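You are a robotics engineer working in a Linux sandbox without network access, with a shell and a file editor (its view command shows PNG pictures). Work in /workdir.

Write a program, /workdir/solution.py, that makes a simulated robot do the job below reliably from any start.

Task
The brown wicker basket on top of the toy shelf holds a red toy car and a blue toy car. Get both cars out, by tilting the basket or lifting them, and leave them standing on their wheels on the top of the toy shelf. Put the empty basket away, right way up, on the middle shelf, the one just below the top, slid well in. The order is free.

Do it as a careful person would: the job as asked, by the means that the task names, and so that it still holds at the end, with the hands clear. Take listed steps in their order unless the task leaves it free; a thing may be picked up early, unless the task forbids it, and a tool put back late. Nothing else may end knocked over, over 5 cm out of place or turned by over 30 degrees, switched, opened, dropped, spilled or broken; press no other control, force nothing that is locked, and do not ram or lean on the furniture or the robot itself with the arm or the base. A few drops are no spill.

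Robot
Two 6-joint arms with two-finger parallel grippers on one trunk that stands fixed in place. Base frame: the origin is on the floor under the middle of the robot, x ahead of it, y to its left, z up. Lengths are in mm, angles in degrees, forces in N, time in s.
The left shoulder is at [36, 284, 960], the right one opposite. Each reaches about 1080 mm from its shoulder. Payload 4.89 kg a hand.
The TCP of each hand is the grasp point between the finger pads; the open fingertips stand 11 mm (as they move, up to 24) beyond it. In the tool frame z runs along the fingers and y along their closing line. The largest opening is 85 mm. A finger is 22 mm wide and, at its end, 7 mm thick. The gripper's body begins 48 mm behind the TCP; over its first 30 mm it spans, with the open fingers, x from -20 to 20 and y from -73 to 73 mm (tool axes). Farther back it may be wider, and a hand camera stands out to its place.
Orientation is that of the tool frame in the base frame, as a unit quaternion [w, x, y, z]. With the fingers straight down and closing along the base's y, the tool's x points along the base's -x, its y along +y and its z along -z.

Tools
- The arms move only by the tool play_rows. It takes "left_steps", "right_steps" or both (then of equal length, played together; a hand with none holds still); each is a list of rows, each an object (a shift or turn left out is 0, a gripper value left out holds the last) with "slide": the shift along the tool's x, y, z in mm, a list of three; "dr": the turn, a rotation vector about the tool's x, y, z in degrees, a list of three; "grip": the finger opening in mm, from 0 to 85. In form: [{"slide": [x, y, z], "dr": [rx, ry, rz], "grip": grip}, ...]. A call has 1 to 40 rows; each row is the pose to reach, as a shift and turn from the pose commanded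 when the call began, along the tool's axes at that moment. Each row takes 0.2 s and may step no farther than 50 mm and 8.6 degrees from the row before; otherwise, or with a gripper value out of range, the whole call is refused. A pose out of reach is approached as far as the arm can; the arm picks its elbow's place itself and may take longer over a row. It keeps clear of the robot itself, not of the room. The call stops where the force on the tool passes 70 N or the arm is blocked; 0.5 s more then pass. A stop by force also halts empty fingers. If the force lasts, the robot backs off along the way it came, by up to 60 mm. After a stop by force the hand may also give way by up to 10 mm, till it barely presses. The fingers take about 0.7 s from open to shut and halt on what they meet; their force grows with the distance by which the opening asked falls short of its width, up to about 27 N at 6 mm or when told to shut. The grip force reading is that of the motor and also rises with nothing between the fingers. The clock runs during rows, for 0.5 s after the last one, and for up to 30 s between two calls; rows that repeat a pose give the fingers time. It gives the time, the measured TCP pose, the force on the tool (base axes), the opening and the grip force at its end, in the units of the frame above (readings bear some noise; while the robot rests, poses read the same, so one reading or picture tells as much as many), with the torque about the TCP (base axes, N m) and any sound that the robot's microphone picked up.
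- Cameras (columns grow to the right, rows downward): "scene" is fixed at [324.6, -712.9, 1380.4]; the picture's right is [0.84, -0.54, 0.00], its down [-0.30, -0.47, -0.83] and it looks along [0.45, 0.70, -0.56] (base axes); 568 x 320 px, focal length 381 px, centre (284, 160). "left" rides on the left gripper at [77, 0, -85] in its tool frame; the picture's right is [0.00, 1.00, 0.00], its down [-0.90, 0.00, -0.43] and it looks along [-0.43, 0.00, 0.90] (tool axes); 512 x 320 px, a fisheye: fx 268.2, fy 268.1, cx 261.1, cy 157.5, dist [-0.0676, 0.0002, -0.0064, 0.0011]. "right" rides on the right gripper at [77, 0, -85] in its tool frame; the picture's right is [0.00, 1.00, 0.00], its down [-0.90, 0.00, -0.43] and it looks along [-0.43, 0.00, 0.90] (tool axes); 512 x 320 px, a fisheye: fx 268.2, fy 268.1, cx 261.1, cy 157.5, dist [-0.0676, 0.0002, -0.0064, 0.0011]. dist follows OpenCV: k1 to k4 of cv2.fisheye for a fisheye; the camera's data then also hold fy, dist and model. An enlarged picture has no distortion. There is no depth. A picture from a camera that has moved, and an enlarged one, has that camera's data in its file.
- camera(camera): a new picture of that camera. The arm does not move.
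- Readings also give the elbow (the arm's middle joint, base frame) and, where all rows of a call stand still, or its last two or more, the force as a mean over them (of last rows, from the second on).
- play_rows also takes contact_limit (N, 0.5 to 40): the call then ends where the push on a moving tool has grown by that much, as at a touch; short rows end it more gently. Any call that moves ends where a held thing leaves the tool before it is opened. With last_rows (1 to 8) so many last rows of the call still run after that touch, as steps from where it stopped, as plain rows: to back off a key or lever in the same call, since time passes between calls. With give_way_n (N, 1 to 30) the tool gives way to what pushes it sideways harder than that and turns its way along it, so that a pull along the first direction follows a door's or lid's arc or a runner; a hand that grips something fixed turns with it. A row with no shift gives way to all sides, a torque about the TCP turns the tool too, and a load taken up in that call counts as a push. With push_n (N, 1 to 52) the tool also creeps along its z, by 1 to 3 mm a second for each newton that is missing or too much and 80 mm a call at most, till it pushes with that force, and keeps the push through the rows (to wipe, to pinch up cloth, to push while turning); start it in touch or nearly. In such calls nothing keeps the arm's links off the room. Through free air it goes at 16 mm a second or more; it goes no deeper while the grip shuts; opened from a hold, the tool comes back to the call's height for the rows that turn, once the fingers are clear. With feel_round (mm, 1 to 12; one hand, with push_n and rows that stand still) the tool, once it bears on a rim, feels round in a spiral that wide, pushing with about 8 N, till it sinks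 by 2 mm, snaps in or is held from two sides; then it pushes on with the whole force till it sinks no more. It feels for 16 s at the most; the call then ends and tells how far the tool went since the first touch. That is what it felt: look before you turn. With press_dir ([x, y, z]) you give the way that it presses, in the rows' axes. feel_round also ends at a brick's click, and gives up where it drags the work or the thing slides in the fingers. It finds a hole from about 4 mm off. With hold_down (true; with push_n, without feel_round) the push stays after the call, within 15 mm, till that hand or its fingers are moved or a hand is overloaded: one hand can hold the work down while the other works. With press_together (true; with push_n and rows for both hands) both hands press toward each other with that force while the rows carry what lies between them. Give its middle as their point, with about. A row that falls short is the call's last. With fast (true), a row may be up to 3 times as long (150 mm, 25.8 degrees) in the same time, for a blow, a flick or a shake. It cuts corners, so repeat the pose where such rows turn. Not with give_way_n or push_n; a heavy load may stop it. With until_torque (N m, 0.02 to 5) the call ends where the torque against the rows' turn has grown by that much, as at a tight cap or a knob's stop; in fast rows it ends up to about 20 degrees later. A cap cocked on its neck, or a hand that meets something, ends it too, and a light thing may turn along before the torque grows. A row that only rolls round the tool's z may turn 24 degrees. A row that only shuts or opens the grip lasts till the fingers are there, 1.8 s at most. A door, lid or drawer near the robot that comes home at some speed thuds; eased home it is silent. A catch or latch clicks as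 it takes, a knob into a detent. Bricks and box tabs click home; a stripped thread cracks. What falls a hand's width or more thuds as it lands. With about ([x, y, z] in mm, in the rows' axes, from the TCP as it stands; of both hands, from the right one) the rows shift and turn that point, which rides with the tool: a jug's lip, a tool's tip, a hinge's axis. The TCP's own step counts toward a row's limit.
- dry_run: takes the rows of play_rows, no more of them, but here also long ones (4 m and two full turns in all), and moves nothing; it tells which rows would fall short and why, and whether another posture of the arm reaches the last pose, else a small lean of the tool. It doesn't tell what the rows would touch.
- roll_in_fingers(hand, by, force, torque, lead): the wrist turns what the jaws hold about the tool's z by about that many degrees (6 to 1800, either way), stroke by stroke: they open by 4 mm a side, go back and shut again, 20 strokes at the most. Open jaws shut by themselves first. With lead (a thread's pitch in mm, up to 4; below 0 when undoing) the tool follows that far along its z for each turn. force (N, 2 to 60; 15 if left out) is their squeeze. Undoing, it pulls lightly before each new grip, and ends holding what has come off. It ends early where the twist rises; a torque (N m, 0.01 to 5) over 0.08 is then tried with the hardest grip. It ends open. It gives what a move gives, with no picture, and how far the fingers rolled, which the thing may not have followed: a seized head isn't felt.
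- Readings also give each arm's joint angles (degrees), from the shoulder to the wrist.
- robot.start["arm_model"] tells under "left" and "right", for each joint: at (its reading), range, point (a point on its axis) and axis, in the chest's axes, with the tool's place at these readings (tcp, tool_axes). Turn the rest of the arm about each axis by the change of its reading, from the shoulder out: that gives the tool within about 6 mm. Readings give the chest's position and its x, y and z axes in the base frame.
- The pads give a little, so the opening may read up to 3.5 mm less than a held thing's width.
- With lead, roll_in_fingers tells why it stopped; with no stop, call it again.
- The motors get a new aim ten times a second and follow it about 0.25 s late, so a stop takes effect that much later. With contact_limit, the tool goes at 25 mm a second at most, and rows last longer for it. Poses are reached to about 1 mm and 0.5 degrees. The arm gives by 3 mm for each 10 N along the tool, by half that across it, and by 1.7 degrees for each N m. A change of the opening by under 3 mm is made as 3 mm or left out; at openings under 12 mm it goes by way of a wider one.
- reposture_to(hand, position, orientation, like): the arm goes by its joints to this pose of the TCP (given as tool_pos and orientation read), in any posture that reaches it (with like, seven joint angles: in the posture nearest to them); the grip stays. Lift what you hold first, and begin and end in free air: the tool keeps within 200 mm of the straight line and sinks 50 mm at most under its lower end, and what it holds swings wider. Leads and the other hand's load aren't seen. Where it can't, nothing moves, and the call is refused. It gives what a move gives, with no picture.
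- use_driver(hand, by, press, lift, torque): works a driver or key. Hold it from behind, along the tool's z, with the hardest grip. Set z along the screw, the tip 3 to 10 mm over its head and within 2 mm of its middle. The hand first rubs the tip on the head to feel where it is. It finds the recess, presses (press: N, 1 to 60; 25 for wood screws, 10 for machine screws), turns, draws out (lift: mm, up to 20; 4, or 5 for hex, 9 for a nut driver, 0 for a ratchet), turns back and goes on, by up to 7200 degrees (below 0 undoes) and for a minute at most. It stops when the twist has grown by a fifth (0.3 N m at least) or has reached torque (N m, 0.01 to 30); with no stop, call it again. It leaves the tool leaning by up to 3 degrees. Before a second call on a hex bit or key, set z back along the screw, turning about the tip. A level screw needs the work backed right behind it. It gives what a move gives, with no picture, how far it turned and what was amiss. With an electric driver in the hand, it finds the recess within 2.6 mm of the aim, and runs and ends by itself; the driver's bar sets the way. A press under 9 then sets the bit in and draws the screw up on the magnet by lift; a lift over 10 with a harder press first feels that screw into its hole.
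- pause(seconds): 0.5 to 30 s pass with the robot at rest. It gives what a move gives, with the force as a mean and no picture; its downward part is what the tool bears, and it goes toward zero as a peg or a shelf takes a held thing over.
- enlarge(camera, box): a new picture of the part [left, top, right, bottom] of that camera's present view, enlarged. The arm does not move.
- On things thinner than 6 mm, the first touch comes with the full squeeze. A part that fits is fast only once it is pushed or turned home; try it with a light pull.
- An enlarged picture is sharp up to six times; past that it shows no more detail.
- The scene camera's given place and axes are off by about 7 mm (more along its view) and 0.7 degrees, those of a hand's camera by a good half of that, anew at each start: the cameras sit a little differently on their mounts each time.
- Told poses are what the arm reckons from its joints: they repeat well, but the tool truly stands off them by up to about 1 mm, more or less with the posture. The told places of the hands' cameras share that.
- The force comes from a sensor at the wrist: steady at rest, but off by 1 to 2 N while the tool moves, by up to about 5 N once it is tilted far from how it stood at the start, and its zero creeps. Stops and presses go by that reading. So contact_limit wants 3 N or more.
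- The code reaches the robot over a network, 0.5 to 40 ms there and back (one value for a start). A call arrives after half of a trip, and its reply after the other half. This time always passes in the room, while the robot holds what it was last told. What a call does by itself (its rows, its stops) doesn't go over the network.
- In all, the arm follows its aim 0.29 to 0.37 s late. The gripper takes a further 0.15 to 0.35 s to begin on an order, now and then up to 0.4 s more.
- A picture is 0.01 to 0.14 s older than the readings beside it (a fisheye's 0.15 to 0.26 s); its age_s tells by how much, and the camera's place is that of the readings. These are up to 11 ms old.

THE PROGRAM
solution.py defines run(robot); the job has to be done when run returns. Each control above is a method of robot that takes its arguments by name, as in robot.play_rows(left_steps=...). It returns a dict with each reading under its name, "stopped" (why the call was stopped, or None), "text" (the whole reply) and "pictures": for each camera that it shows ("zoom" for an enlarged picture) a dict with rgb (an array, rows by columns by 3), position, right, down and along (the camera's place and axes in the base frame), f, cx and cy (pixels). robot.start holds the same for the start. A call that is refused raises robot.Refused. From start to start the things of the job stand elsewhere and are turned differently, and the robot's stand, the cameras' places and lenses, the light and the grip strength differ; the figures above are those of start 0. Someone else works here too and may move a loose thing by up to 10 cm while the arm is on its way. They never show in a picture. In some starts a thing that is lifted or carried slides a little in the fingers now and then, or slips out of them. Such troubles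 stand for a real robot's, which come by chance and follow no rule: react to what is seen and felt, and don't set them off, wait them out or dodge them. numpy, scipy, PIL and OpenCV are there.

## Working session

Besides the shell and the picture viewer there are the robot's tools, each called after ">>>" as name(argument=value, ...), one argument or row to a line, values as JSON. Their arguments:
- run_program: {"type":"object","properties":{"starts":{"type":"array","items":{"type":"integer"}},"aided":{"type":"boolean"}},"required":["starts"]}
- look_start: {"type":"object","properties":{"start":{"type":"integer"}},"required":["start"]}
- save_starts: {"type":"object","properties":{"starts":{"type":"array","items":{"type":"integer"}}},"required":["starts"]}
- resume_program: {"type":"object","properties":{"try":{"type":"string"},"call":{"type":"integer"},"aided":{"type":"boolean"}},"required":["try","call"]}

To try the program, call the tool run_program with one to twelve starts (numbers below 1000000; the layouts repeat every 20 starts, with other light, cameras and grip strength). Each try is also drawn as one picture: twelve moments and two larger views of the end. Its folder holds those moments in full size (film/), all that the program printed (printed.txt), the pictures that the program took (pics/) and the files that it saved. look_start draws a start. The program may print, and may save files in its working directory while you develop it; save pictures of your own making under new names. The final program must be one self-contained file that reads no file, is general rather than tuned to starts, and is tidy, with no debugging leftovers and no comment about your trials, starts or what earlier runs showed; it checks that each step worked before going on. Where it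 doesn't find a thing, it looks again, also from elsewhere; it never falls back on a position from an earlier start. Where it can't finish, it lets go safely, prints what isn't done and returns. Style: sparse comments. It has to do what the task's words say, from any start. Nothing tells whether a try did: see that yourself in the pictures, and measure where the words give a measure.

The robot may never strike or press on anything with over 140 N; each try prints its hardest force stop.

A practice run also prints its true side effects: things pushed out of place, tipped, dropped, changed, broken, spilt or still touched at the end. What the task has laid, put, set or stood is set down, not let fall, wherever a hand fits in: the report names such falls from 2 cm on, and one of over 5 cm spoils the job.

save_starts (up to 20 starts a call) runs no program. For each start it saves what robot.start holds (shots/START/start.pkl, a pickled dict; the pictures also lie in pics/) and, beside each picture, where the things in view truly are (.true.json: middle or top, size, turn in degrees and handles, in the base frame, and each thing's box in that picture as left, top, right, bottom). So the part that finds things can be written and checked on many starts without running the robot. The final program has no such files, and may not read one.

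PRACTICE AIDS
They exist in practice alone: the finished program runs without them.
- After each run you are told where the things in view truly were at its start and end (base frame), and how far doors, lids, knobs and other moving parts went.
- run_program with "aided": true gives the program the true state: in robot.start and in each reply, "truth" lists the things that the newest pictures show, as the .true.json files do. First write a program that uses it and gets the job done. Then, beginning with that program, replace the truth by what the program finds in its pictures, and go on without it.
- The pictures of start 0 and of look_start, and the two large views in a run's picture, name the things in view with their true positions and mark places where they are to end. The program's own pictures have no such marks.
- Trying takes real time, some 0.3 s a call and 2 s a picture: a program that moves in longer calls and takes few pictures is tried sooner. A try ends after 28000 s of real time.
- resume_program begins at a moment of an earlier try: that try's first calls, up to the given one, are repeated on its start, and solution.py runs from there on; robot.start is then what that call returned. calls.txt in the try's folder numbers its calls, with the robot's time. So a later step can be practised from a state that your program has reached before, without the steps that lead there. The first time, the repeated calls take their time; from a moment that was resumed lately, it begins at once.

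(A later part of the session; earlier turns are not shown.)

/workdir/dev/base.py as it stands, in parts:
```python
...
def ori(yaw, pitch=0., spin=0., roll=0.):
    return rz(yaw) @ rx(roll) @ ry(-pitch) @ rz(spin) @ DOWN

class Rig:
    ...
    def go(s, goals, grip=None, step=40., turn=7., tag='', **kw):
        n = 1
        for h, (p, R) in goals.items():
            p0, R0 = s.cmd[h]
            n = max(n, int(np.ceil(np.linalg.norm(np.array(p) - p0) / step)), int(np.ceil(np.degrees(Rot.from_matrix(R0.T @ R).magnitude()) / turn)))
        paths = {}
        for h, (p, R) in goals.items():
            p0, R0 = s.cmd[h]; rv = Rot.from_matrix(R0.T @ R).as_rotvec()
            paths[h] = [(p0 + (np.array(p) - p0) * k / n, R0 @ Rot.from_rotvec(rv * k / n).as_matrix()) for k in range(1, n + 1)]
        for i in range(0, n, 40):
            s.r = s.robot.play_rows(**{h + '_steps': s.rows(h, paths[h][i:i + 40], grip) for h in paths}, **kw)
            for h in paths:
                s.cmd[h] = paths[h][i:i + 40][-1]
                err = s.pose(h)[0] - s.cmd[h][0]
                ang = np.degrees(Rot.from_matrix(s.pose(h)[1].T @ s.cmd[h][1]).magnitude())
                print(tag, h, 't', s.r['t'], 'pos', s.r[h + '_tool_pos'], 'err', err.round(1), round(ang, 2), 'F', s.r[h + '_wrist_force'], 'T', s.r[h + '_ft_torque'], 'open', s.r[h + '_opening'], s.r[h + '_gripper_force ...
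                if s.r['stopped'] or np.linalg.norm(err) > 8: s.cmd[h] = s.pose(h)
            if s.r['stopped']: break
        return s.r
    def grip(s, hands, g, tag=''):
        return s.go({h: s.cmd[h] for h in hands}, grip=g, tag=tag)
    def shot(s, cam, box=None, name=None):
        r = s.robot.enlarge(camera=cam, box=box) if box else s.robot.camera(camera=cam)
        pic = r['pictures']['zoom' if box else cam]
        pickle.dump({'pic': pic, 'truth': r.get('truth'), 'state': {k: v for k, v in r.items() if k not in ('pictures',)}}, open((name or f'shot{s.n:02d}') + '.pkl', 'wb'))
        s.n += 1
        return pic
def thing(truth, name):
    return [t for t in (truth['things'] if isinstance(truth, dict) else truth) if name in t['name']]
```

View /workdir/dev/v.png

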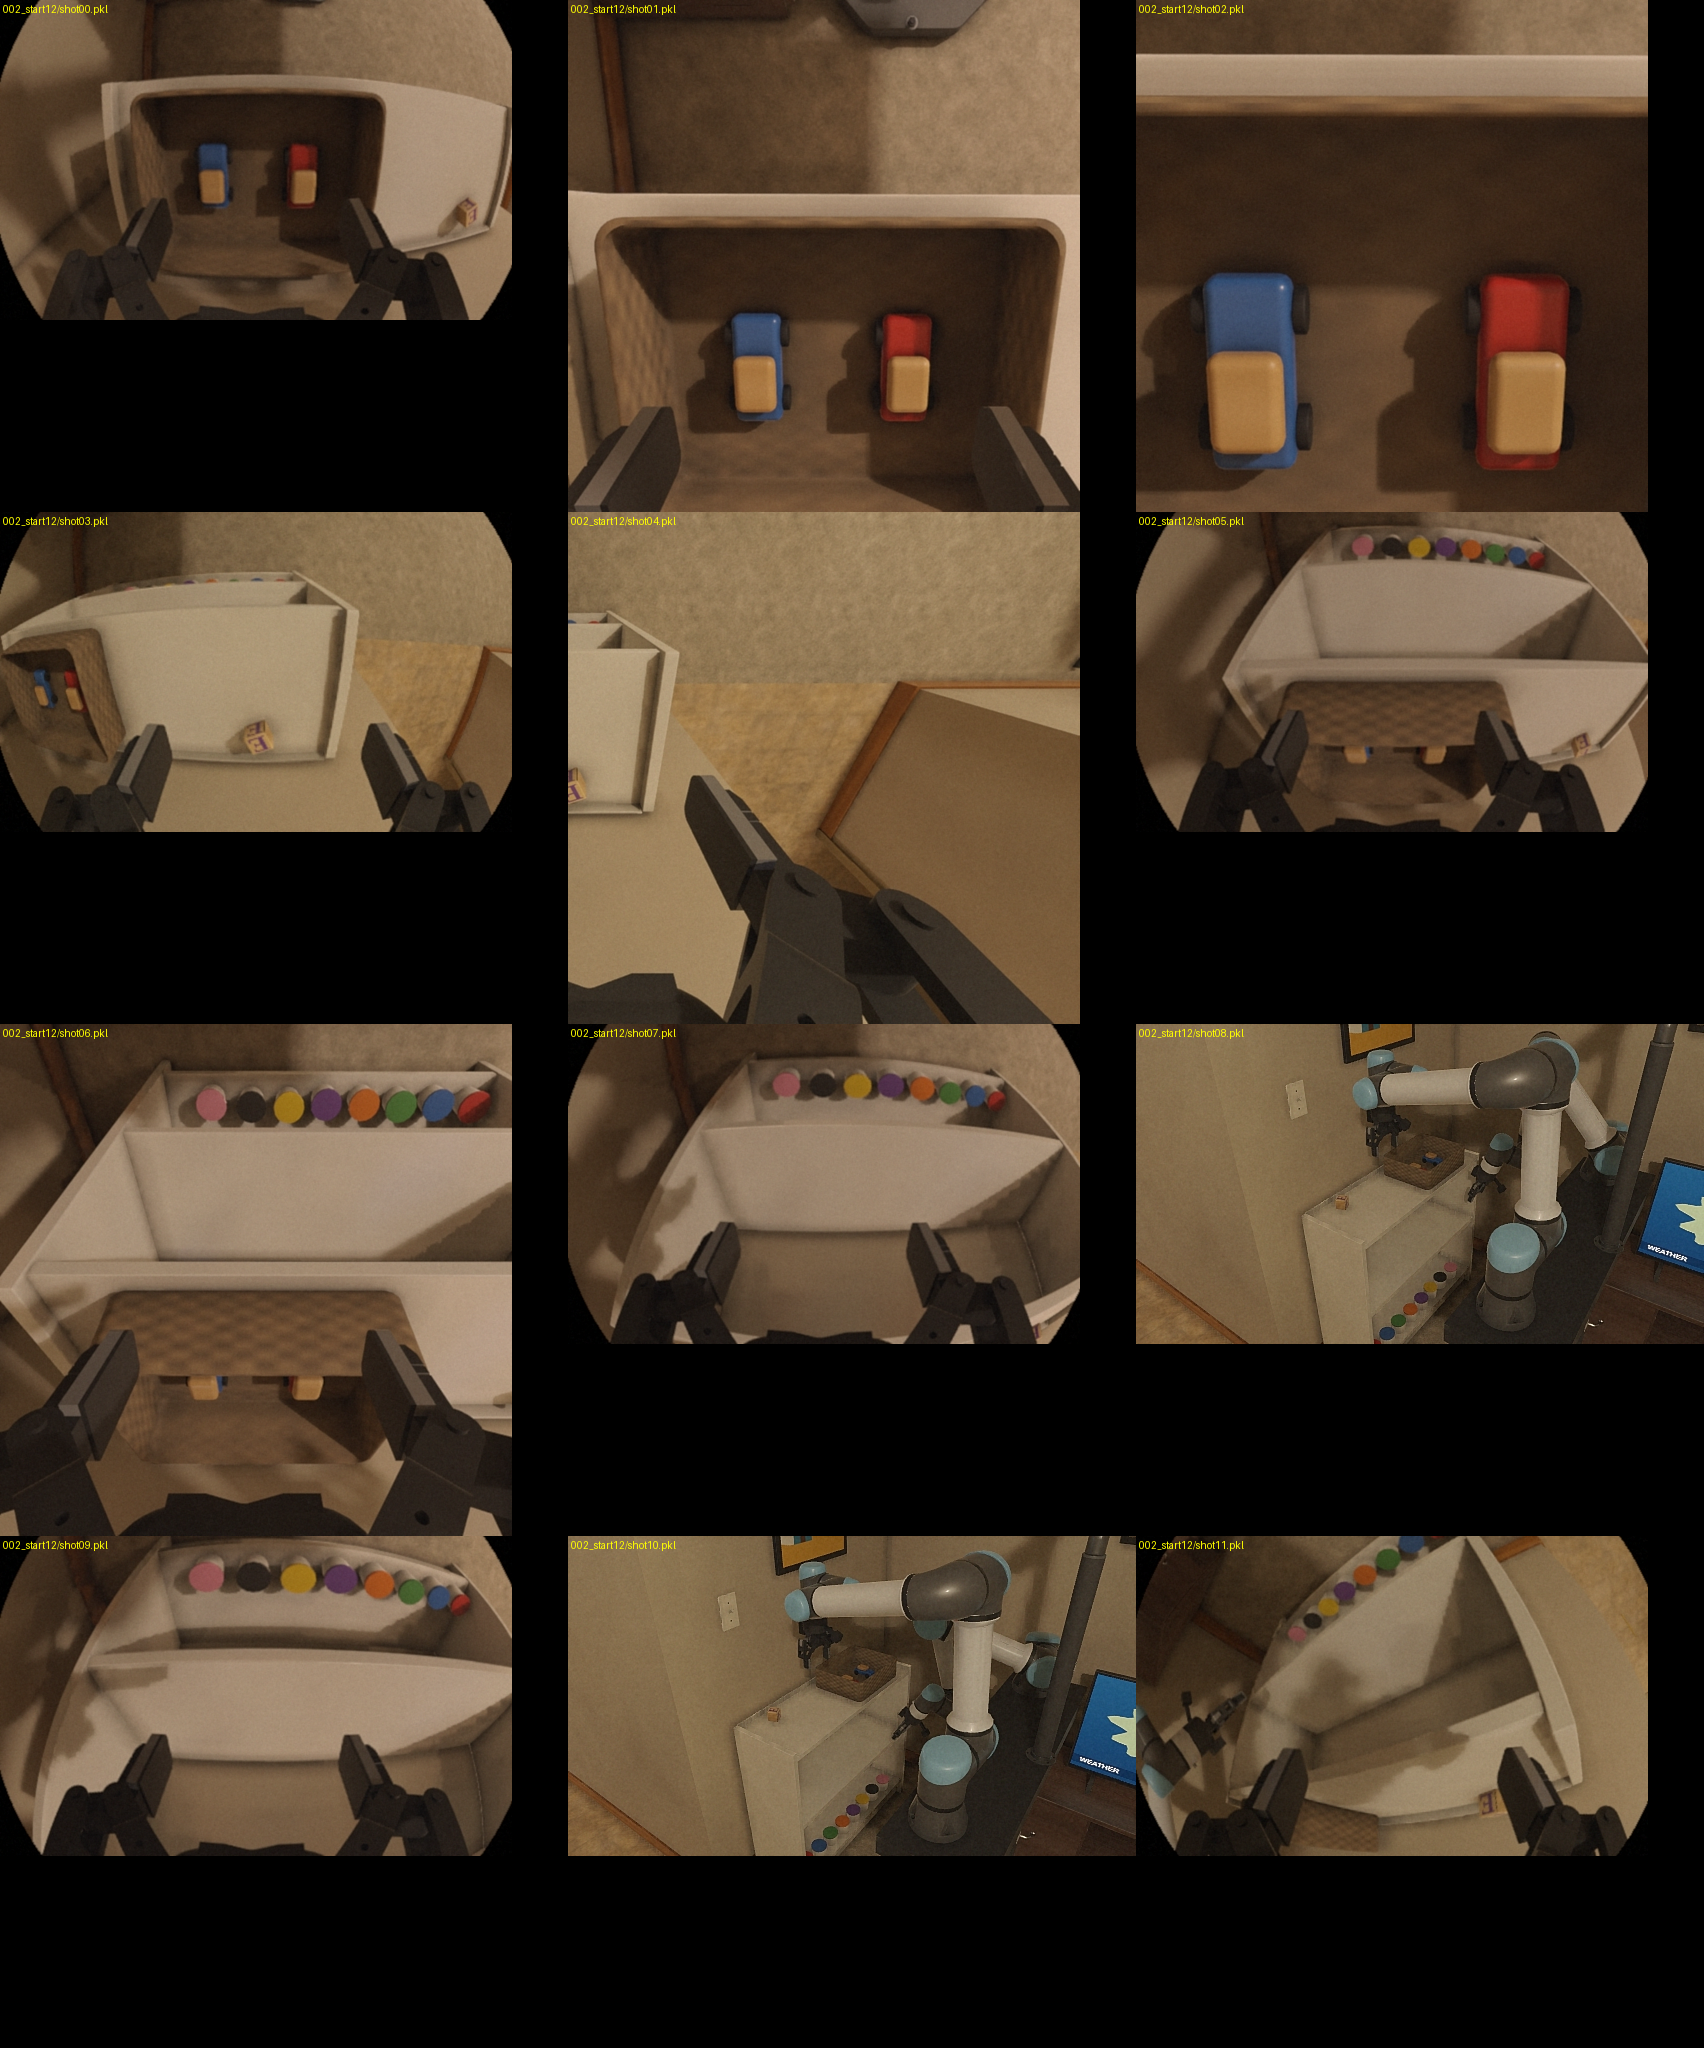

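```bash
cd /workdir; cat > dev/cam.py <<'E'
import numpy as np, cv2, pickle
from scipy.spatial.transform import Rotation as Rot
def rz(a): return Rot.from_euler('z', a, degrees=True).as_matrix()
def project(pic, P):
    d = (np.asarray(P, float) - pic['position']) @ np.array([pic['right'], pic['down'], pic['along']]).T
    if pic.get('model') == 'fisheye':
        r = np.hypot(d[..., 0], d[..., 1]) + 1e-9; th = np.arctan2(r, d[..., 2]); k = pic['dist']; t2 = th * th
        s = th * (1 + t2 * (k[0] + t2 * (k[1] + t2 * (k[2] + t2 * k[3])))) / r
        ok = th < 1.35
    else:
        s = 1 / np.maximum(d[..., 2], 1e-6); ok = d[..., 2] > 1
    uv = np.stack([pic['cx'] + pic['f'] * s * d[..., 0], pic['cy'] + pic.get('fy', pic['f']) * s * d[..., 1]], -1)
    uv[~ok] = -1e4
    return uv
def rays(pic, uv):
    uv = np.asarray(uv, float)
    x = (uv[..., 0] - pic['cx']) / pic['f']; y = (uv[..., 1] - pic['cy']) / pic.get('fy', pic['f'])
    if pic.get('model') == 'fisheye':
        rd = np.hypot(x, y) + 1e-9; th = rd.copy(); k = pic['dist']
        for _ in range(8):
            t2 = th * th; th = rd / (1 + t2 * (k[0] + t2 * (k[1] + t2 * (k[2] + t2 * k[3]))))
        d = np.stack([x / rd * np.sin(th), y / rd * np.sin(th), np.cos(th)], -1)
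    else:
        d = np.stack([x, y, np.ones_like(x)], -1); d /= np.linalg.norm(d, axis=-1, keepdims=True)
    return d @ np.array([pic['right'], pic['down'], pic['along']])
def hit(pic, uv, z, ax=2):
    d = rays(pic, uv); return pic['position'] + d * ((z - pic['position'][ax]) / d[..., ax])[..., None]
def box_edges(lo, hi):
    import itertools
    c = [np.array(p, float) for p in itertools.product(*zip(lo, hi))]
    return [(a, b) for i, a in enumerate(c) for b in c[i + 1:] if (a != b).sum() == 1]
def draw(pic, edges, k=2, col=(0, 255, 0), im=None):
    if im is None: im = cv2.resize(pic['rgb'], None, fx=k, fy=k, interpolation=cv2.INTER_CUBIC)
    for a, b in edges:
        uv = project(pic, np.linspace(a, b, 40))
        for p in uv:
            if p[0] > -1000: cv2.circle(im, (int(p[0] * k * 16), int(p[1] * k * 16)), 12, col, -1, cv2.LINE_AA, 4)
    return im
def load(f): return pickle.load(open(f, 'rb'))['pic']
E
cat > dev/t1.py <<'E'
import sys; sys.path.insert(0,'dev')
from cam import *
E=box_edges((595,-370,722),(855,370,740))+box_edges((595,-370,402),(855,370,420))
B=box_edges((600,-311,740),(840,-21,830))
ims=[]
for n in (0,3,5,7):
    p=load(f'runs/002_start12/shot{n:02d}.pkl')
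    im=draw(p,E); draw(p,B,im=im,col=(255,0,255)); ims.append(im)
cv2.imwrite('dev/v.png',np.vstack([np.hstack(ims[:2]),np.hstack(ims[2:])])[...,::-1])
p=load('runs/002_start12/shot02.pkl'); print({k:v for k,v in p.items() if k!='rgb'})
p=load('runs/002_start12/shot00.pkl'); print({k:v for k,v in p.items() if k!='rgb'})
E
python3 dev/t1.py
```

```text
{'position': array([ 599.8, -165.6, 1096.2]), 'right': array([ 3.e-04,  1.e+00, -9.e-04]), 'down': array([ 9.639e-01, -1.000e-04,  2.662e-01]), 'along': array([ 2.662e-01, -9.000e-04, -9.639e-01]), 'f': 805.0, 'cx': 259.6, 'cy': 313.2, 'age_s': 0.207}
{'position': array([ 599.7, -165.6, 1096.2]), 'right': array([ 3.e-04,  1.e+00, -9.e-04]), 'down': array([ 9.639e-01, -1.000e-04,  2.662e-01]), 'along': array([ 2.662e-01, -9.000e-04, -9.639e-01]), 'f': 268.2, 'cx': 261.1, 'cy': 157.5, 'fy': 268.1, 'dist': array([-0.0676,  0.0002, -0.0064,  0.0011]), 'model': 'fisheye', 'age_s': 0.227}
```

View /workdir/dev/v.png

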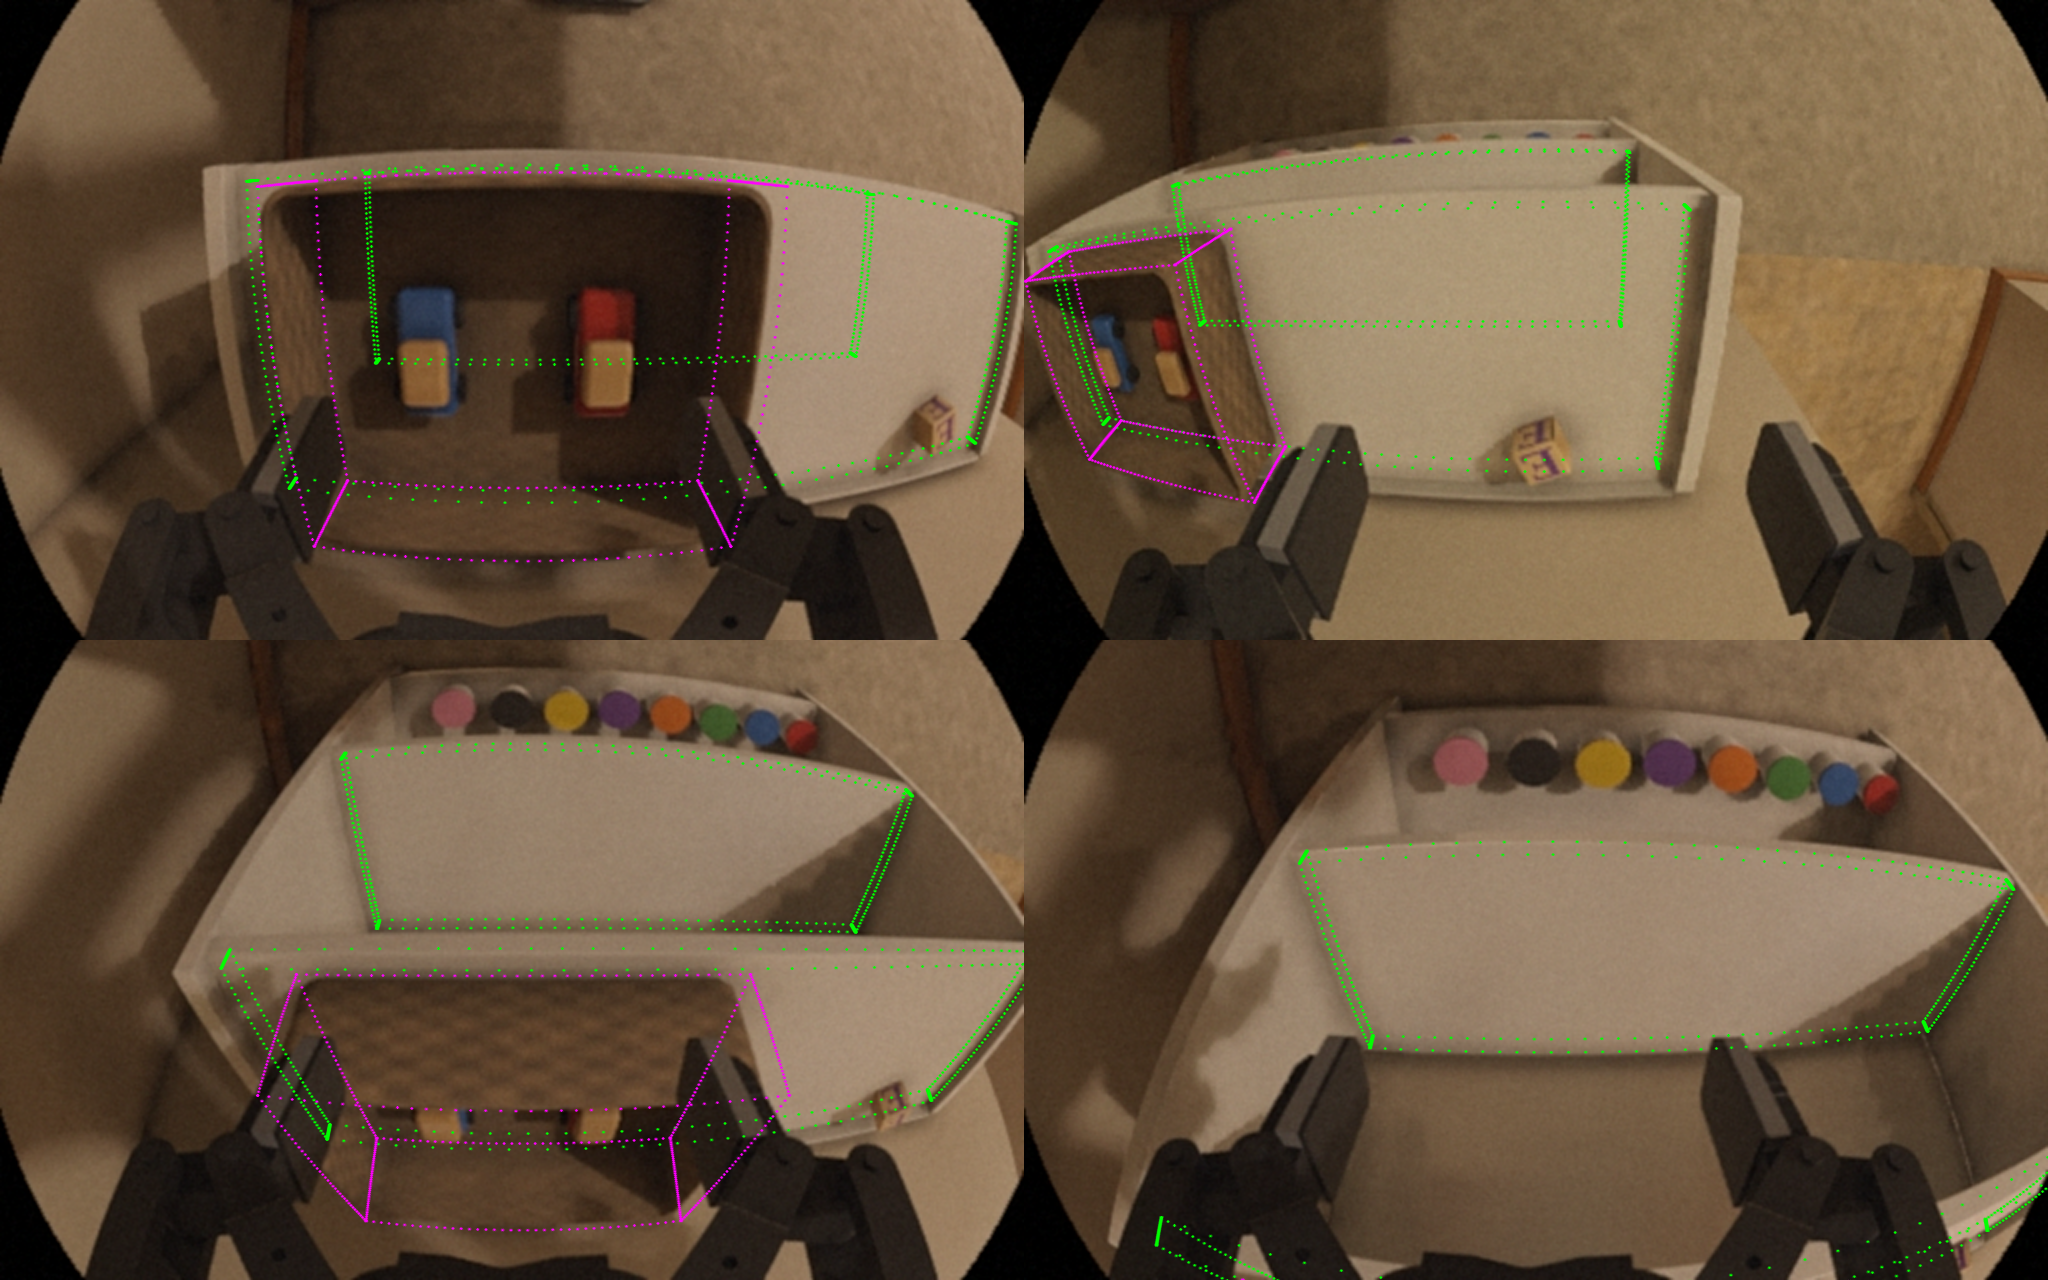

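```bash
cd /workdir; python3 - <<'E'
s=open('dev/base.py').read()
s=s.replace("""print(tag, h, 't', s.r['t'], 'pos', s.r[h + '_tool_pos'], 'err', err.round(1), round(ang, 2), 'F', s.r[h + '_wrist_force'], 'T', s.r[h + '_ft_torque'], 'open', s.r[h + '_opening'], s.r[h + '_gripper_force'], 'q', s.r[h + '_joint angles'], 'stop', s.r['stopped'])""",
"""print(tag, h[0], s.r['t'], np.round(s.r[h + '_tool_pos']).astype(int), 'e', err.round(0), round(ang, 1), 'F', np.array(s.r[h + '_wrist_force']), 'T', np.array(s.r[h + '_ft_torque']), 'o', s.r[h + '_opening'], s.r[h + '_gripper_force'], s.r['stopped'] or '')""")
s+='''
def brief(truth):
    return '; '.join(f"{t['name']} {t['centre']} yaw {t['yaw']} tilt {t['tilt']}" for t in truth if 'tilt' in t)
'''
open('dev/base.py','w').write(s)
E
cat > dev/e2.py <<'E'
def run(robot):
    g = Rig(robot)
    sh = thing(robot.start['truth'], 'top shelf')[0]
    b = thing(robot.start['truth'], 'basket')[0]
    yaw = sh['yaw'] + 90
    S = rz(yaw); o = np.array(sh['top'], float); c = np.array(b['centre'], float)
    W = lambda u, v, z: o + S @ np.array([u, v, z - 740.])
    L = lambda p: S.T @ (np.array(p) - o)
    bl = L(c); R = ori(yaw)
    g.go({'left': (W(-250, 350, 1050), ori(yaw))})
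    for k, v in enumerate((170, 80)):
        cars = sorted(thing(g.r['truth'], 'car'), key=lambda t: -L(t['centre'])[1])
        u0, v0, _ = L(cars[k]['centre'])
        g.go({'right': (W(u0, v0, 880), R)}, tag='above'); g.shot('right')
        g.go({'right': (W(u0, v0, 772), R)}, step=20, tag='down'); g.shot('right')
        g.grip(['right'], 0, tag='shut'); g.shot('right')
        g.go({'right': (W(u0, v0, 880), R)}, step=20, tag='lift'); r = robot.pause(seconds=1); print(r['right_wrist_force'], brief(r['truth']))
        g.go({'right': (W(-20, v, 880), R)}, step=30, tag='carry')
        g.go({'right': (W(-20, v, 780), R)}, step=30, tag='lower')
        g.go({'right': (W(-20, v, 755), R)}, step=10, contact_limit=4, tag='touch'); print(g.r['text'][:200]); g.shot('right')
        g.grip(['right'], 70, tag='open')
        g.go({'right': (W(-20, v, 900), R)}, step=30, grip=85, tag='up'); g.shot('right'); print(brief(g.r['truth']))
    R = ori(yaw, 0, 90)
    u0 = bl[0] - 117
    g.go({'right': (W(u0, bl[1], 900), R)}, grip=40, tag='above'); g.shot('right')
    g.go({'right': (W(u0, bl[1], 808), R)}, step=20, tag='down'); g.shot('right')
    g.grip(['right'], 0, tag='shut'); g.shot('right')
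    g.go({'right': (W(u0, bl[1], 850), R)}, step=10, tag='lift'); r = robot.pause(seconds=1); print(r['right_wrist_force'], r['right_ft_torque'], brief(r['truth']))
    g.shot('scene'); g.shot('left'); print(brief(g.shot('right') and robot.pause(seconds=3)['truth']))
    g.go({'right': (W(u0, bl[1], 800), R)}, step=10, contact_limit=6, tag='touch')
    g.grip(['right'], 40, tag='open')
    g.go({'right': (W(u0, bl[1], 900), R)}, tag='up')
E
cat dev/base.py dev/e2.py > solution.py
```

```text
(no output)
```

>>> run_program(
  starts=[12],
  aided=true,
)

```text
start 12: the program ran to its end; ended at 60 s after 46 calls; force stops 0; side effects: none; picture: runs/003_start12/film.png
truly, at the start (base frame, mm): toy car middle [720.0, -106.0, 766.0], turned -90.0 degrees; toy shelf top shelf top [725.0, 0.0, 740.0], turned -90.0 degrees; toy car middle [720.0, -226.0, 766.0], turned -90.0 degrees; apple basket middle [720.0, -166.0, 785.0], turned 0.0 degrees; toy shelf second shelf top [725.0, 0.0, 420.0], turned -90.0 degrees; letter block middle [806.0, 252.0, 760.0], turned -67.0 degrees
truly, at the end (base frame, mm): toy car middle [705.0, 170.0, 760.0], turned -90.0 degrees; toy shelf top shelf top [725.0, 0.0, 740.0], turned -90.0 degrees; toy car middle [705.0, 80.0, 760.0], turned -90.0 degrees; apple basket middle [720.0, -167.0, 785.0], turned 0.0 degrees; toy shelf second shelf top [725.0, 0.0, 420.0], turned -90.0 degrees
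 
lift r 31.2 [ 720 -226  879] e [-0.  0. -1.] 0.1 F [ 0.3  0.1 -0.5] T [0.01 0.04 0.  ] o 38.0 29.4 
[0.2, 0.0, -0.5] toy car [705.0, 170.0, 760.0] yaw -90.0 tilt 0; toy car [720.0, -226.0, 873.0] yaw -90.0 tilt 0; apple basket [720.0, -166.0, 785.0] yaw 0.0 tilt 0
carry r 35.5 [705  80 879] e [-0.  0. -1.] 0.1 F [ 0.5 -0.3 -0.3] T [0.05 0.04 0.  ] o 38.0 29.9 
lower r 37.0 [705  80 780] e [-0.  0.  0.] 0.1 F [ 0.6 -0.1 -0.6] T [-0.01  0.07  0.  ] o 38.0 29.5 
touch r 38.4 [705  80 768] e [ 0. -0. 13.] 0.1 F [ 0.1 -0.1  1.6] T [-0.05 -0.04  0.  ] o 38.0 29.4 stopped in row 3 (right hand): the force on the tool changed by as much as was asked; the commanded pose now lies on the row's line, as far along as the tool got
t: 38.4
left_tool_pos: [474.9, 349.8, 1049.8]
left_orientation: [-0.001, 0.001, 1.0, 0.0]
left_wrist_force: [0.1, 0.1, -0.2]
left_ft_torque: [-0.01, 0.01, 0.0]
left_opening: 85.3
left_gripper_force: 0
open r 39.9 [705  80 768] e [-0.  0.  0.] 0.0 F [0.2 0.3 0. ] T [-0.03  0.01  0.02] o 69.9 0.1 
up r 41.6 [705  80 900] e [-0. -0.  0.] 0.1 F [ 0.5 -0.3 -0.1] T [0.03 0.09 0.  ] o 84.8 0.0 
toy car [705.0, 170.0, 760.0] yaw -90.0 tilt 0; toy car [705.0, 80.0, 760.0] yaw -90.0 tilt 0; apple basket [720.0, -166.0, 785.0] yaw 0.0 tilt 0; letter block [806.0, 252.0, 760.0] yaw -67.0 tilt 0
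above r 44.9 [ 603 -166  899] e [-0.  0. -1.] 0.4 F [0.8 0.2 0.3] T [-0.04  0.11  0.  ] o 39.7 0.0 
down r 46.6 [ 603 -166  807] e [ 0.  0. -1.] 0.3 F [ 0.1 -0.1  1. ] T [-0.01  0.01  0.02] o 39.7 0.1 
shut r 48.1 [ 603 -166  807] e [ 0.  0. -1.] 0.3 F [0.2 0.  1.1] T [0.02 0.04 0.05] o 6.1 29.2 
lift r 49.8 [ 603 -166  849] e [-0.  0. -1.] 0.4 F [ 0.3  0.2 -2.5] T [-0.03  0.31  0.  ] o 6.1 29.1 
[0.3, 0.1, -2.7] [-0.03, 0.32, 0.0] toy car [705.0, 170.0, 760.0] yaw -90.0 tilt 0; toy car [705.0, 80.0, 760.0] yaw -90.0 tilt 0; apple basket [720.0, -167.0, 825.0] yaw 0.0 tilt 1
toy car [705.0, 170.0, 760.0] yaw -90.0 tilt 0; toy car [705.0, 80.0, 760.0] yaw -90.0 tilt 0; apple basket [720.0, -167.0, 825.0] yaw 0.0 tilt 1
touch r 57.6 [ 604 -165  808] e [1. 1. 8.] 0.4 F [ 0.  -0.1 -0.5] T [ 0.12  0.02 -0.02] o 6.1 29.1 stopped in row 5 (right hand): the force on the tool changed by as much as was asked; the commanded pose now lies on the row's line, as far along as the tool got
open r 59.1 [ 603 -166  807] e [-0. -0. -0.] 0.0 F [0.  0.2 0.4] T [-0.01  0.    0.01] o 39.9 0.0 
up r 60.3 [ 602 -167  900] e [-1. -1. -0.] 0.5 F [0.1 0.1 0.7] T [0.02 0.01 0.03] o 39.9 0.1
```

```bash
cd /workdir; cat > dev/e3.py <<'E'
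def run(robot):
    g = Rig(robot)
    def truth(cam='right'):
        t = robot.camera(camera=cam)['truth']; print('   #', brief(t)); return t
    all0 = robot.start['truth']
    sh = thing(all0, 'shelf')[0]
    yaw = sh['yaw'] + 90
    S = rz(yaw); o = np.array(sh['top'], float); o[2] = 0
    W = lambda u, v, z: o + S @ np.array([u, v, z])
    L = lambda p: S.T @ (np.array(p) - o)
    bl = L(thing(all0, 'basket')[0]['centre']); R = ori(yaw)
    g.go({'left': (W(-250, 480, 1080), ori(yaw)), 'right': (W(-70, bl[1], 1000), ori(yaw, -10))}, tag='view')
    spots = [165, 75]
    for attempt in range(5):
        t = truth()
        cars = sorted([c for c in thing(t, 'car') if c['centre'][2] > 763], key=lambda t: -L(t['centre'])[1])
        if not cars: break
        c = cars[0]; v = spots[0]
        for k in range(3):
            R = ori((c['yaw'] + 90 - yaw + 90) % 180 - 90 + yaw, 12)
            p = np.array(c['centre'], float)
            g.go({'right': (p + [0, 0, 110], R)}, grip=85, tag='above')
            c = min(thing(truth(), 'car'), key=lambda t: np.linalg.norm(p - t['centre']))
            if np.linalg.norm(p - c['centre']) < 3: break
        g.go({'right': (p + [0, 0, 6], R)}, step=20, tag='down'); truth()
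        g.grip(['right'], 0, tag='shut')
        g.go({'right': (p + [0, 0, 110], R)}, step=20, tag='lift'); truth()
        R2 = ori(yaw, 12)
        if g.r['right_opening'] > 20: g.go({'right': (W(-30, v, 876), R2)}, step=30, tag='carry'); truth()
        if g.r['right_opening'] > 20: g.go({'right': (W(-30, v, 785), R2)}, step=30, tag='lower'); truth()
        if g.r['right_opening'] > 20:
            g.go({'right': (W(-30, v, 750), R2)}, step=10, contact_limit=4, tag='touch'); spots.pop(0)
        g.grip(['right'], 65, tag='open')
        g.go({'right': (g.cmd['right'][0] * [1, 1, 0] + [0, 0, 900], g.cmd['right'][1])}, step=30, tag='up'); truth()
        g.go({'right': (W(-70, bl[1], 1000), ori(yaw, -10))}, grip=85, tag='view')
        if not spots: break
    for attempt in range(3):
        b = thing(truth(), 'basket')[0]
        for k in range(3):
            by = (b['yaw'] - yaw + 90) % 180 - 90 + yaw
            R = ori(by, 0, 90); c = np.array(b['centre'], float)
            p = c + rz(by) @ [-117, 0, 20]
            g.go({'right': (p + [0, 0, 90], R)}, grip=40, tag='above')
            b = thing(truth(), 'basket')[0]
            if np.linalg.norm(c - b['centre']) < 3: break
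        g.go({'right': (p, R)}, step=20, tag='down'); truth()
        g.grip(['right'], 0, tag='shut')
        g.go({'right': (p + [0, 0, 35], R)}, step=10, tag='lift'); truth()
        if g.r['right_opening'] > 3 and not g.r['stopped']: break
        g.grip(['right'], 40, tag='open'); g.go({'right': (p + [0, 0, 120], R)}, tag='up')
    R = ori(yaw, 0, 90); v = -60
    g.go({'right': (W(-410, L(p)[1], 840), R)}, step=25, tag='out'); truth()
    g.go({'right': (W(-410, v, 510), R)}, step=25, tag='sink'); truth(); g.shot('scene')
    g.go({'right': (W(-225, v, 510), R)}, step=25, tag='in'); truth(); g.shot('scene'); g.shot('left')
    g.go({'right': (W(-225, v, 470), R)}, step=10, contact_limit=6, tag='touch')
    g.grip(['right'], 40, tag='open')
    g.go({'right': (W(-225, v, 550), R)}, step=25, tag='up'); truth()
    g.go({'right': (W(-300, v, 560), ori(yaw, 0))}, grip=85, tag='turn'); truth()
    R = ori(yaw, 35)
    g.go({'right': (W(-265, v, 480), R)}, tag='behind'); truth()
    g.go({'right': (W(-128, v, 480), R)}, step=10, contact_limit=10, tag='push'); truth(); g.shot('scene'); g.shot('left')
    g.go({'right': (W(-260, v, 520), R)}, tag='back'); truth()
E
cat dev/base.py dev/e3.py > solution.py
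```

```text
(no output)
```

>>> run_program(
  starts=[6,11],
  aided=true,
)

```text
start 6: the program ran to its end; ended at 76 s after 66 calls; force stops 0; side effects: apple basket tipped; apple basket on the floor; apple basket was dropped, not set down; picture: runs/004_start6/film.png
truly, at the start (base frame, mm): toy car middle [720.0, -216.0, 766.0], turned -90.0 degrees; toy shelf top shelf top [725.0, -50.0, 740.0], turned -90.0 degrees; toy car middle [720.0, -336.0, 766.0], turned -90.0 degrees; apple basket middle [720.0, -276.0, 785.0], turned 0.0 degrees; family room light switch middle [867.0, 280.0, 1173.0], turned to 25.0 degrees (shut -25.0, open 25.0); letter block middle [806.0, 142.0, 760.0], turned -67.0 degrees
truly, at the end (base frame, mm): toy car middle [695.0, 115.0, 760.0], turned -90.0 degrees; toy shelf top shelf top [725.0, -50.0, 740.0], turned -90.0 degrees; toy car middle [695.0, 25.0, 760.0], turned -90.0 degrees; apple basket middle [369.0, -277.0, 45.0], turned -142.0 degrees; toy shelf second shelf top [725.0, -50.0, 420.0], turned -90.0 degrees; modeling clay tub middle [632.0, -59.0, 129.0], turned -91.0 degrees; modeling clay tub middle [637.0, -143.0, 129.0], turned -89.0 degrees; family room light switch middle [867.0, 280.0, 1173.0], turned to 25.0 degrees (shut -25.0, open 25.0); modeling clay tub middle [637.0, -228.0, 129.0], turned -92.0 degrees; modeling clay tub middle [632.0, 26.0, 129.0], turned -94.0 degrees
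truly, parts that move: family room light switch turns from -25 (shut) to 25 (open) degrees: 25 at the start, 25 to 25 on the way, 25 at the end
0.  0.  0.] 0.2 F [0.5 0.3 0.5] T [-0.05  0.11  0.01] o 40.0 0.0 
up r 63.2 [ 500 -110  550] e [-0.  0.  0.] 0.0 F [ 0.1  0.4 -0.3] T [-0.06  0.05 -0.02] o 40.0 0.0 
   # toy car [695.0, 115.0, 760.0] yaw -90.0 tilt 0; toy car [695.0, 25.0, 760.0] yaw -90.0 tilt 0; apple basket [369.0, -277.0, 45.0] yaw -142.0 tilt 180; modeling clay tub [632.0, -59.0, 129.0] yaw -91.0 tilt 0; modeling clay tub [637.0, -143.0, 129.0] yaw -89.0 tilt 0; letter block [806.0, 142.0, 760.0] yaw -67.0 tilt 0
turn r 66.4 [ 425 -110  560] e [-0.  0.  0.] 0.2 F [ 0.7 -0.4 -0.1] T [ 0.05  0.13 -0.01] o 85.2 0.1 
   # toy car [695.0, 115.0, 760.0] yaw -90.0 tilt 0; toy car [695.0, 25.0, 760.0] yaw -90.0 tilt 0; apple basket [369.0, -277.0, 45.0] yaw -142.0 tilt 180
behind r 68.1 [ 460 -110  481] e [0. 0. 1.] 0.1 F [1.2 2.2 0.3] T [-0.27  0.21 -0.18] o 85.2 0.0 
   # toy car [695.0, 115.0, 760.0] yaw -90.0 tilt 0; toy car [695.0, 25.0, 760.0] yaw -90.0 tilt 0; apple basket [369.0, -277.0, 45.0] yaw -142.0 tilt 180; modeling clay tub [632.0, -59.0, 129.0] yaw -91.0 tilt 0; modeling clay tub [637.0, -143.0, 129.0] yaw -89.0 tilt 0; modeling clay tub [637.0, -228.0, 129.0] yaw -92.0 tilt 0; modeling clay tub [632.0, 26.0, 129.0] yaw -94.0 tilt 0; modeling clay tub [633.0, -318.0, 129.0] yaw -103.0 tilt 0; modeling clay tub [636.0, 111.0, 129.0] yaw -84.0 tilt 0
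push r 74.2 [ 597 -110  480] e [0. 0. 0.] 0.2 F [ 1.   2.1 -0.1] T [-0.26  0.17 -0.16] o 85.2 0.0 
   # toy car [695.0, 115.0, 760.0] yaw -90.0 tilt 0; toy car [695.0, 25.0, 760.0] yaw -90.0 tilt 0; apple basket [369.0, -277.0, 45.0] yaw -142.0 tilt 180; modeling clay tub [637.0, -143.0, 129.0] yaw -89.0 tilt 0; modeling clay tub [632.0, -59.0, 129.0] yaw -91.0 tilt 0; modeling clay tub [637.0, -228.0, 129.0] yaw -92.0 tilt 0; modeling clay tub [632.0, 26.0, 129.0] yaw -94.0 tilt 0; modeling clay tub [633.0, -318.0, 129.0] yaw -103.0 tilt 0; modeling clay tub [636.0, 111.0, 129.0] yaw -84.0 tilt 0; letter block [806.0, 142.0, 760.0] yaw -67.0 tilt 0
back r 75.7 [ 465 -110  520] e [-0. -0.  0.] 0.2 F [ 1.8  2.4 -0.6] T [-0.3   0.22 -0.18] o 85.2 0.1 
   # toy car [695.0, 115.0, 760.0] yaw -90.0 tilt 0; toy car [695.0, 25.0, 760.0] yaw -90.0 tilt 0; apple basket [369.0, -277.0, 45.0] yaw -142.0 tilt 180; modeling clay tub [632.0, -59.0, 129.0] yaw -91.0 tilt 0; modeling clay tub [637.0, -143.0, 129.0] yaw -89.0 tilt 0; modeling clay tub [637.0, -228.0, 129.0] yaw -92.0 tilt 0; modeling clay tub [632.0, 26.0, 129.0] yaw -94.0 tilt 0

start 11: the program ran to its end; ended at 81 s after 78 calls; force stops 1, the hardest at 80 N; side effects: toy car tipped; toy car was dropped, not set down; toy car was let fall 8 cm into its place; picture: runs/004_start11/film.png
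truly, at the start (base frame, mm): toy car middle [820.0, 0.0, 766.0], turned -45.0 degrees; toy shelf top shelf top [831.0, 53.0, 740.0], turned -45.0 degrees; toy car middle [905.0, -85.0, 766.0], turned -45.0 degrees; apple basket middle [863.0, -42.0, 785.0], turned 45.0 degrees; toy shelf second shelf top [831.0, 53.0, 420.0], turned -45.0 degrees; letter block middle [628.0, 314.0, 760.0], turned -22.0 degrees
truly, at the end (base frame, mm): toy car middle [688.0, 151.0, 760.0], turned -38.0 degrees; toy shelf top shelf top [831.0, 53.0, 740.0], turned -45.0 degrees; toy car middle [749.0, 209.0, 763.0], turned 78.0 degrees; apple basket middle [879.0, 15.0, 465.0], turned 45.0 degrees; modeling clay tub middle [771.0, -19.0, 129.0], turned -46.0 degrees; modeling clay tub middle [835.0, -74.0, 129.0], turned -44.0 degrees; modeling clay tub middle [894.0, -135.0, 129.0], turned -47.0 degrees; modeling clay tub middle [711.0, 41.0, 129.0], turned -49.0 degrees
s much as was asked; the commanded pose now lies on the row's line, as far along as the tool got
open r 66.9 [ 714 -150  489] e [-0.  0. -0.] 0.5 F [0.5 0.4 0.3] T [-0.06  0.06  0.02] o 40.0 0.0 
up r 68.1 [ 715 -148  550] e [ 0.  1. -0.] 0.7 F [ 0.2 -0.2  0.2] T [ 0.03  0.04 -0.02] o 40.0 0.1 
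   # toy car [688.0, 151.0, 760.0] yaw -38.0 tilt 0; toy car [749.0, 209.0, 763.0] yaw 78.0 tilt 115; apple basket [796.0, -66.0, 465.0] yaw 45.0 tilt 0; modeling clay tub [771.0, -19.0, 129.0] yaw -46.0 tilt 0; modeling clay tub [835.0, -74.0, 129.0] yaw -44.0 tilt 0
turn r 71.3 [ 661 -201  561] e [0. 1. 1.] 0.5 F [1.  0.1 0.3] T [-0.01  0.15  0.  ] o 85.1 0.2 
   # toy car [688.0, 151.0, 760.0] yaw -38.0 tilt 0; toy car [749.0, 209.0, 763.0] yaw 78.0 tilt 115; apple basket [796.0, -66.0, 465.0] yaw 45.0 tilt 0
behind r 73.0 [ 686 -177  480] e [-0.  0.  0.] 0.9 F [ 0.2  0.2 -0.5] T [0.03 0.   0.  ] o 85.1 0.2 
   # toy car [688.0, 151.0, 760.0] yaw -38.0 tilt 0; toy car [749.0, 209.0, 763.0] yaw 78.0 tilt 115; apple basket [796.0, -66.0, 465.0] yaw 45.0 tilt 0; modeling clay tub [771.0, -19.0, 129.0] yaw -46.0 tilt 0; modeling clay tub [835.0, -74.0, 129.0] yaw -44.0 tilt 0; modeling clay tub [894.0, -135.0, 129.0] yaw -47.0 tilt 0; modeling clay tub [711.0, 41.0, 129.0] yaw -49.0 tilt 0; modeling clay tub [955.0, -202.0, 129.0] yaw -58.0 tilt 0; modeling clay tub [654.0, 103.0, 129.0] yaw -39.0 tilt 0
push r 79.1 [783 -80 479] e [-0.  0. -1.] 0.8 F [ 0.  -0.3 -0.6] T [ 0.02  0.   -0.01] o 85.1 0.3 
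   # toy car [688.0, 151.0, 760.0] yaw -38.0 tilt 0; toy car [749.0, 209.0, 763.0] yaw 78.0 tilt 115; apple basket [879.0, 15.0, 465.0] yaw 45.0 tilt 0; modeling clay tub [835.0, -74.0, 129.0] yaw -44.0 tilt 0; modeling clay tub [771.0, -19.0, 129.0] yaw -46.0 tilt 0; modeling clay tub [894.0, -135.0, 129.0] yaw -47.0 tilt 0; modeling clay tub [711.0, 41.0, 129.0] yaw -49.0 tilt 0; modeling clay tub [955.0, -202.0, 129.0] yaw -58.0 tilt 0; modeling clay tub [654.0, 103.0, 129.0] yaw -39.0 tilt 0
back r 80.6 [ 689 -173  520] e [-0.  0.  0.] 0.8 F [ 0.5  0.3 -1.1] T [0.05 0.02 0.01] o 85.1 0.1 
   # toy car [688.0, 151.0, 760.0] yaw -38.0 tilt 0; toy car [749.0, 209.0, 763.0] yaw 78.0 tilt 115; apple basket [879.0, 15.0, 465.0] yaw 45.0 tilt 0; modeling clay tub [771.0, -19.0, 129.0] yaw -46.0 tilt 0; modeling clay tub [835.0, -74.0, 129.0] yaw -44.0 tilt 0; modeling clay tub [894.0, -135.0, 129.0] yaw -47.0 tilt 0; modeling clay tub [711.0, 41.0, 129.0] yaw -49.0 tilt 0
```

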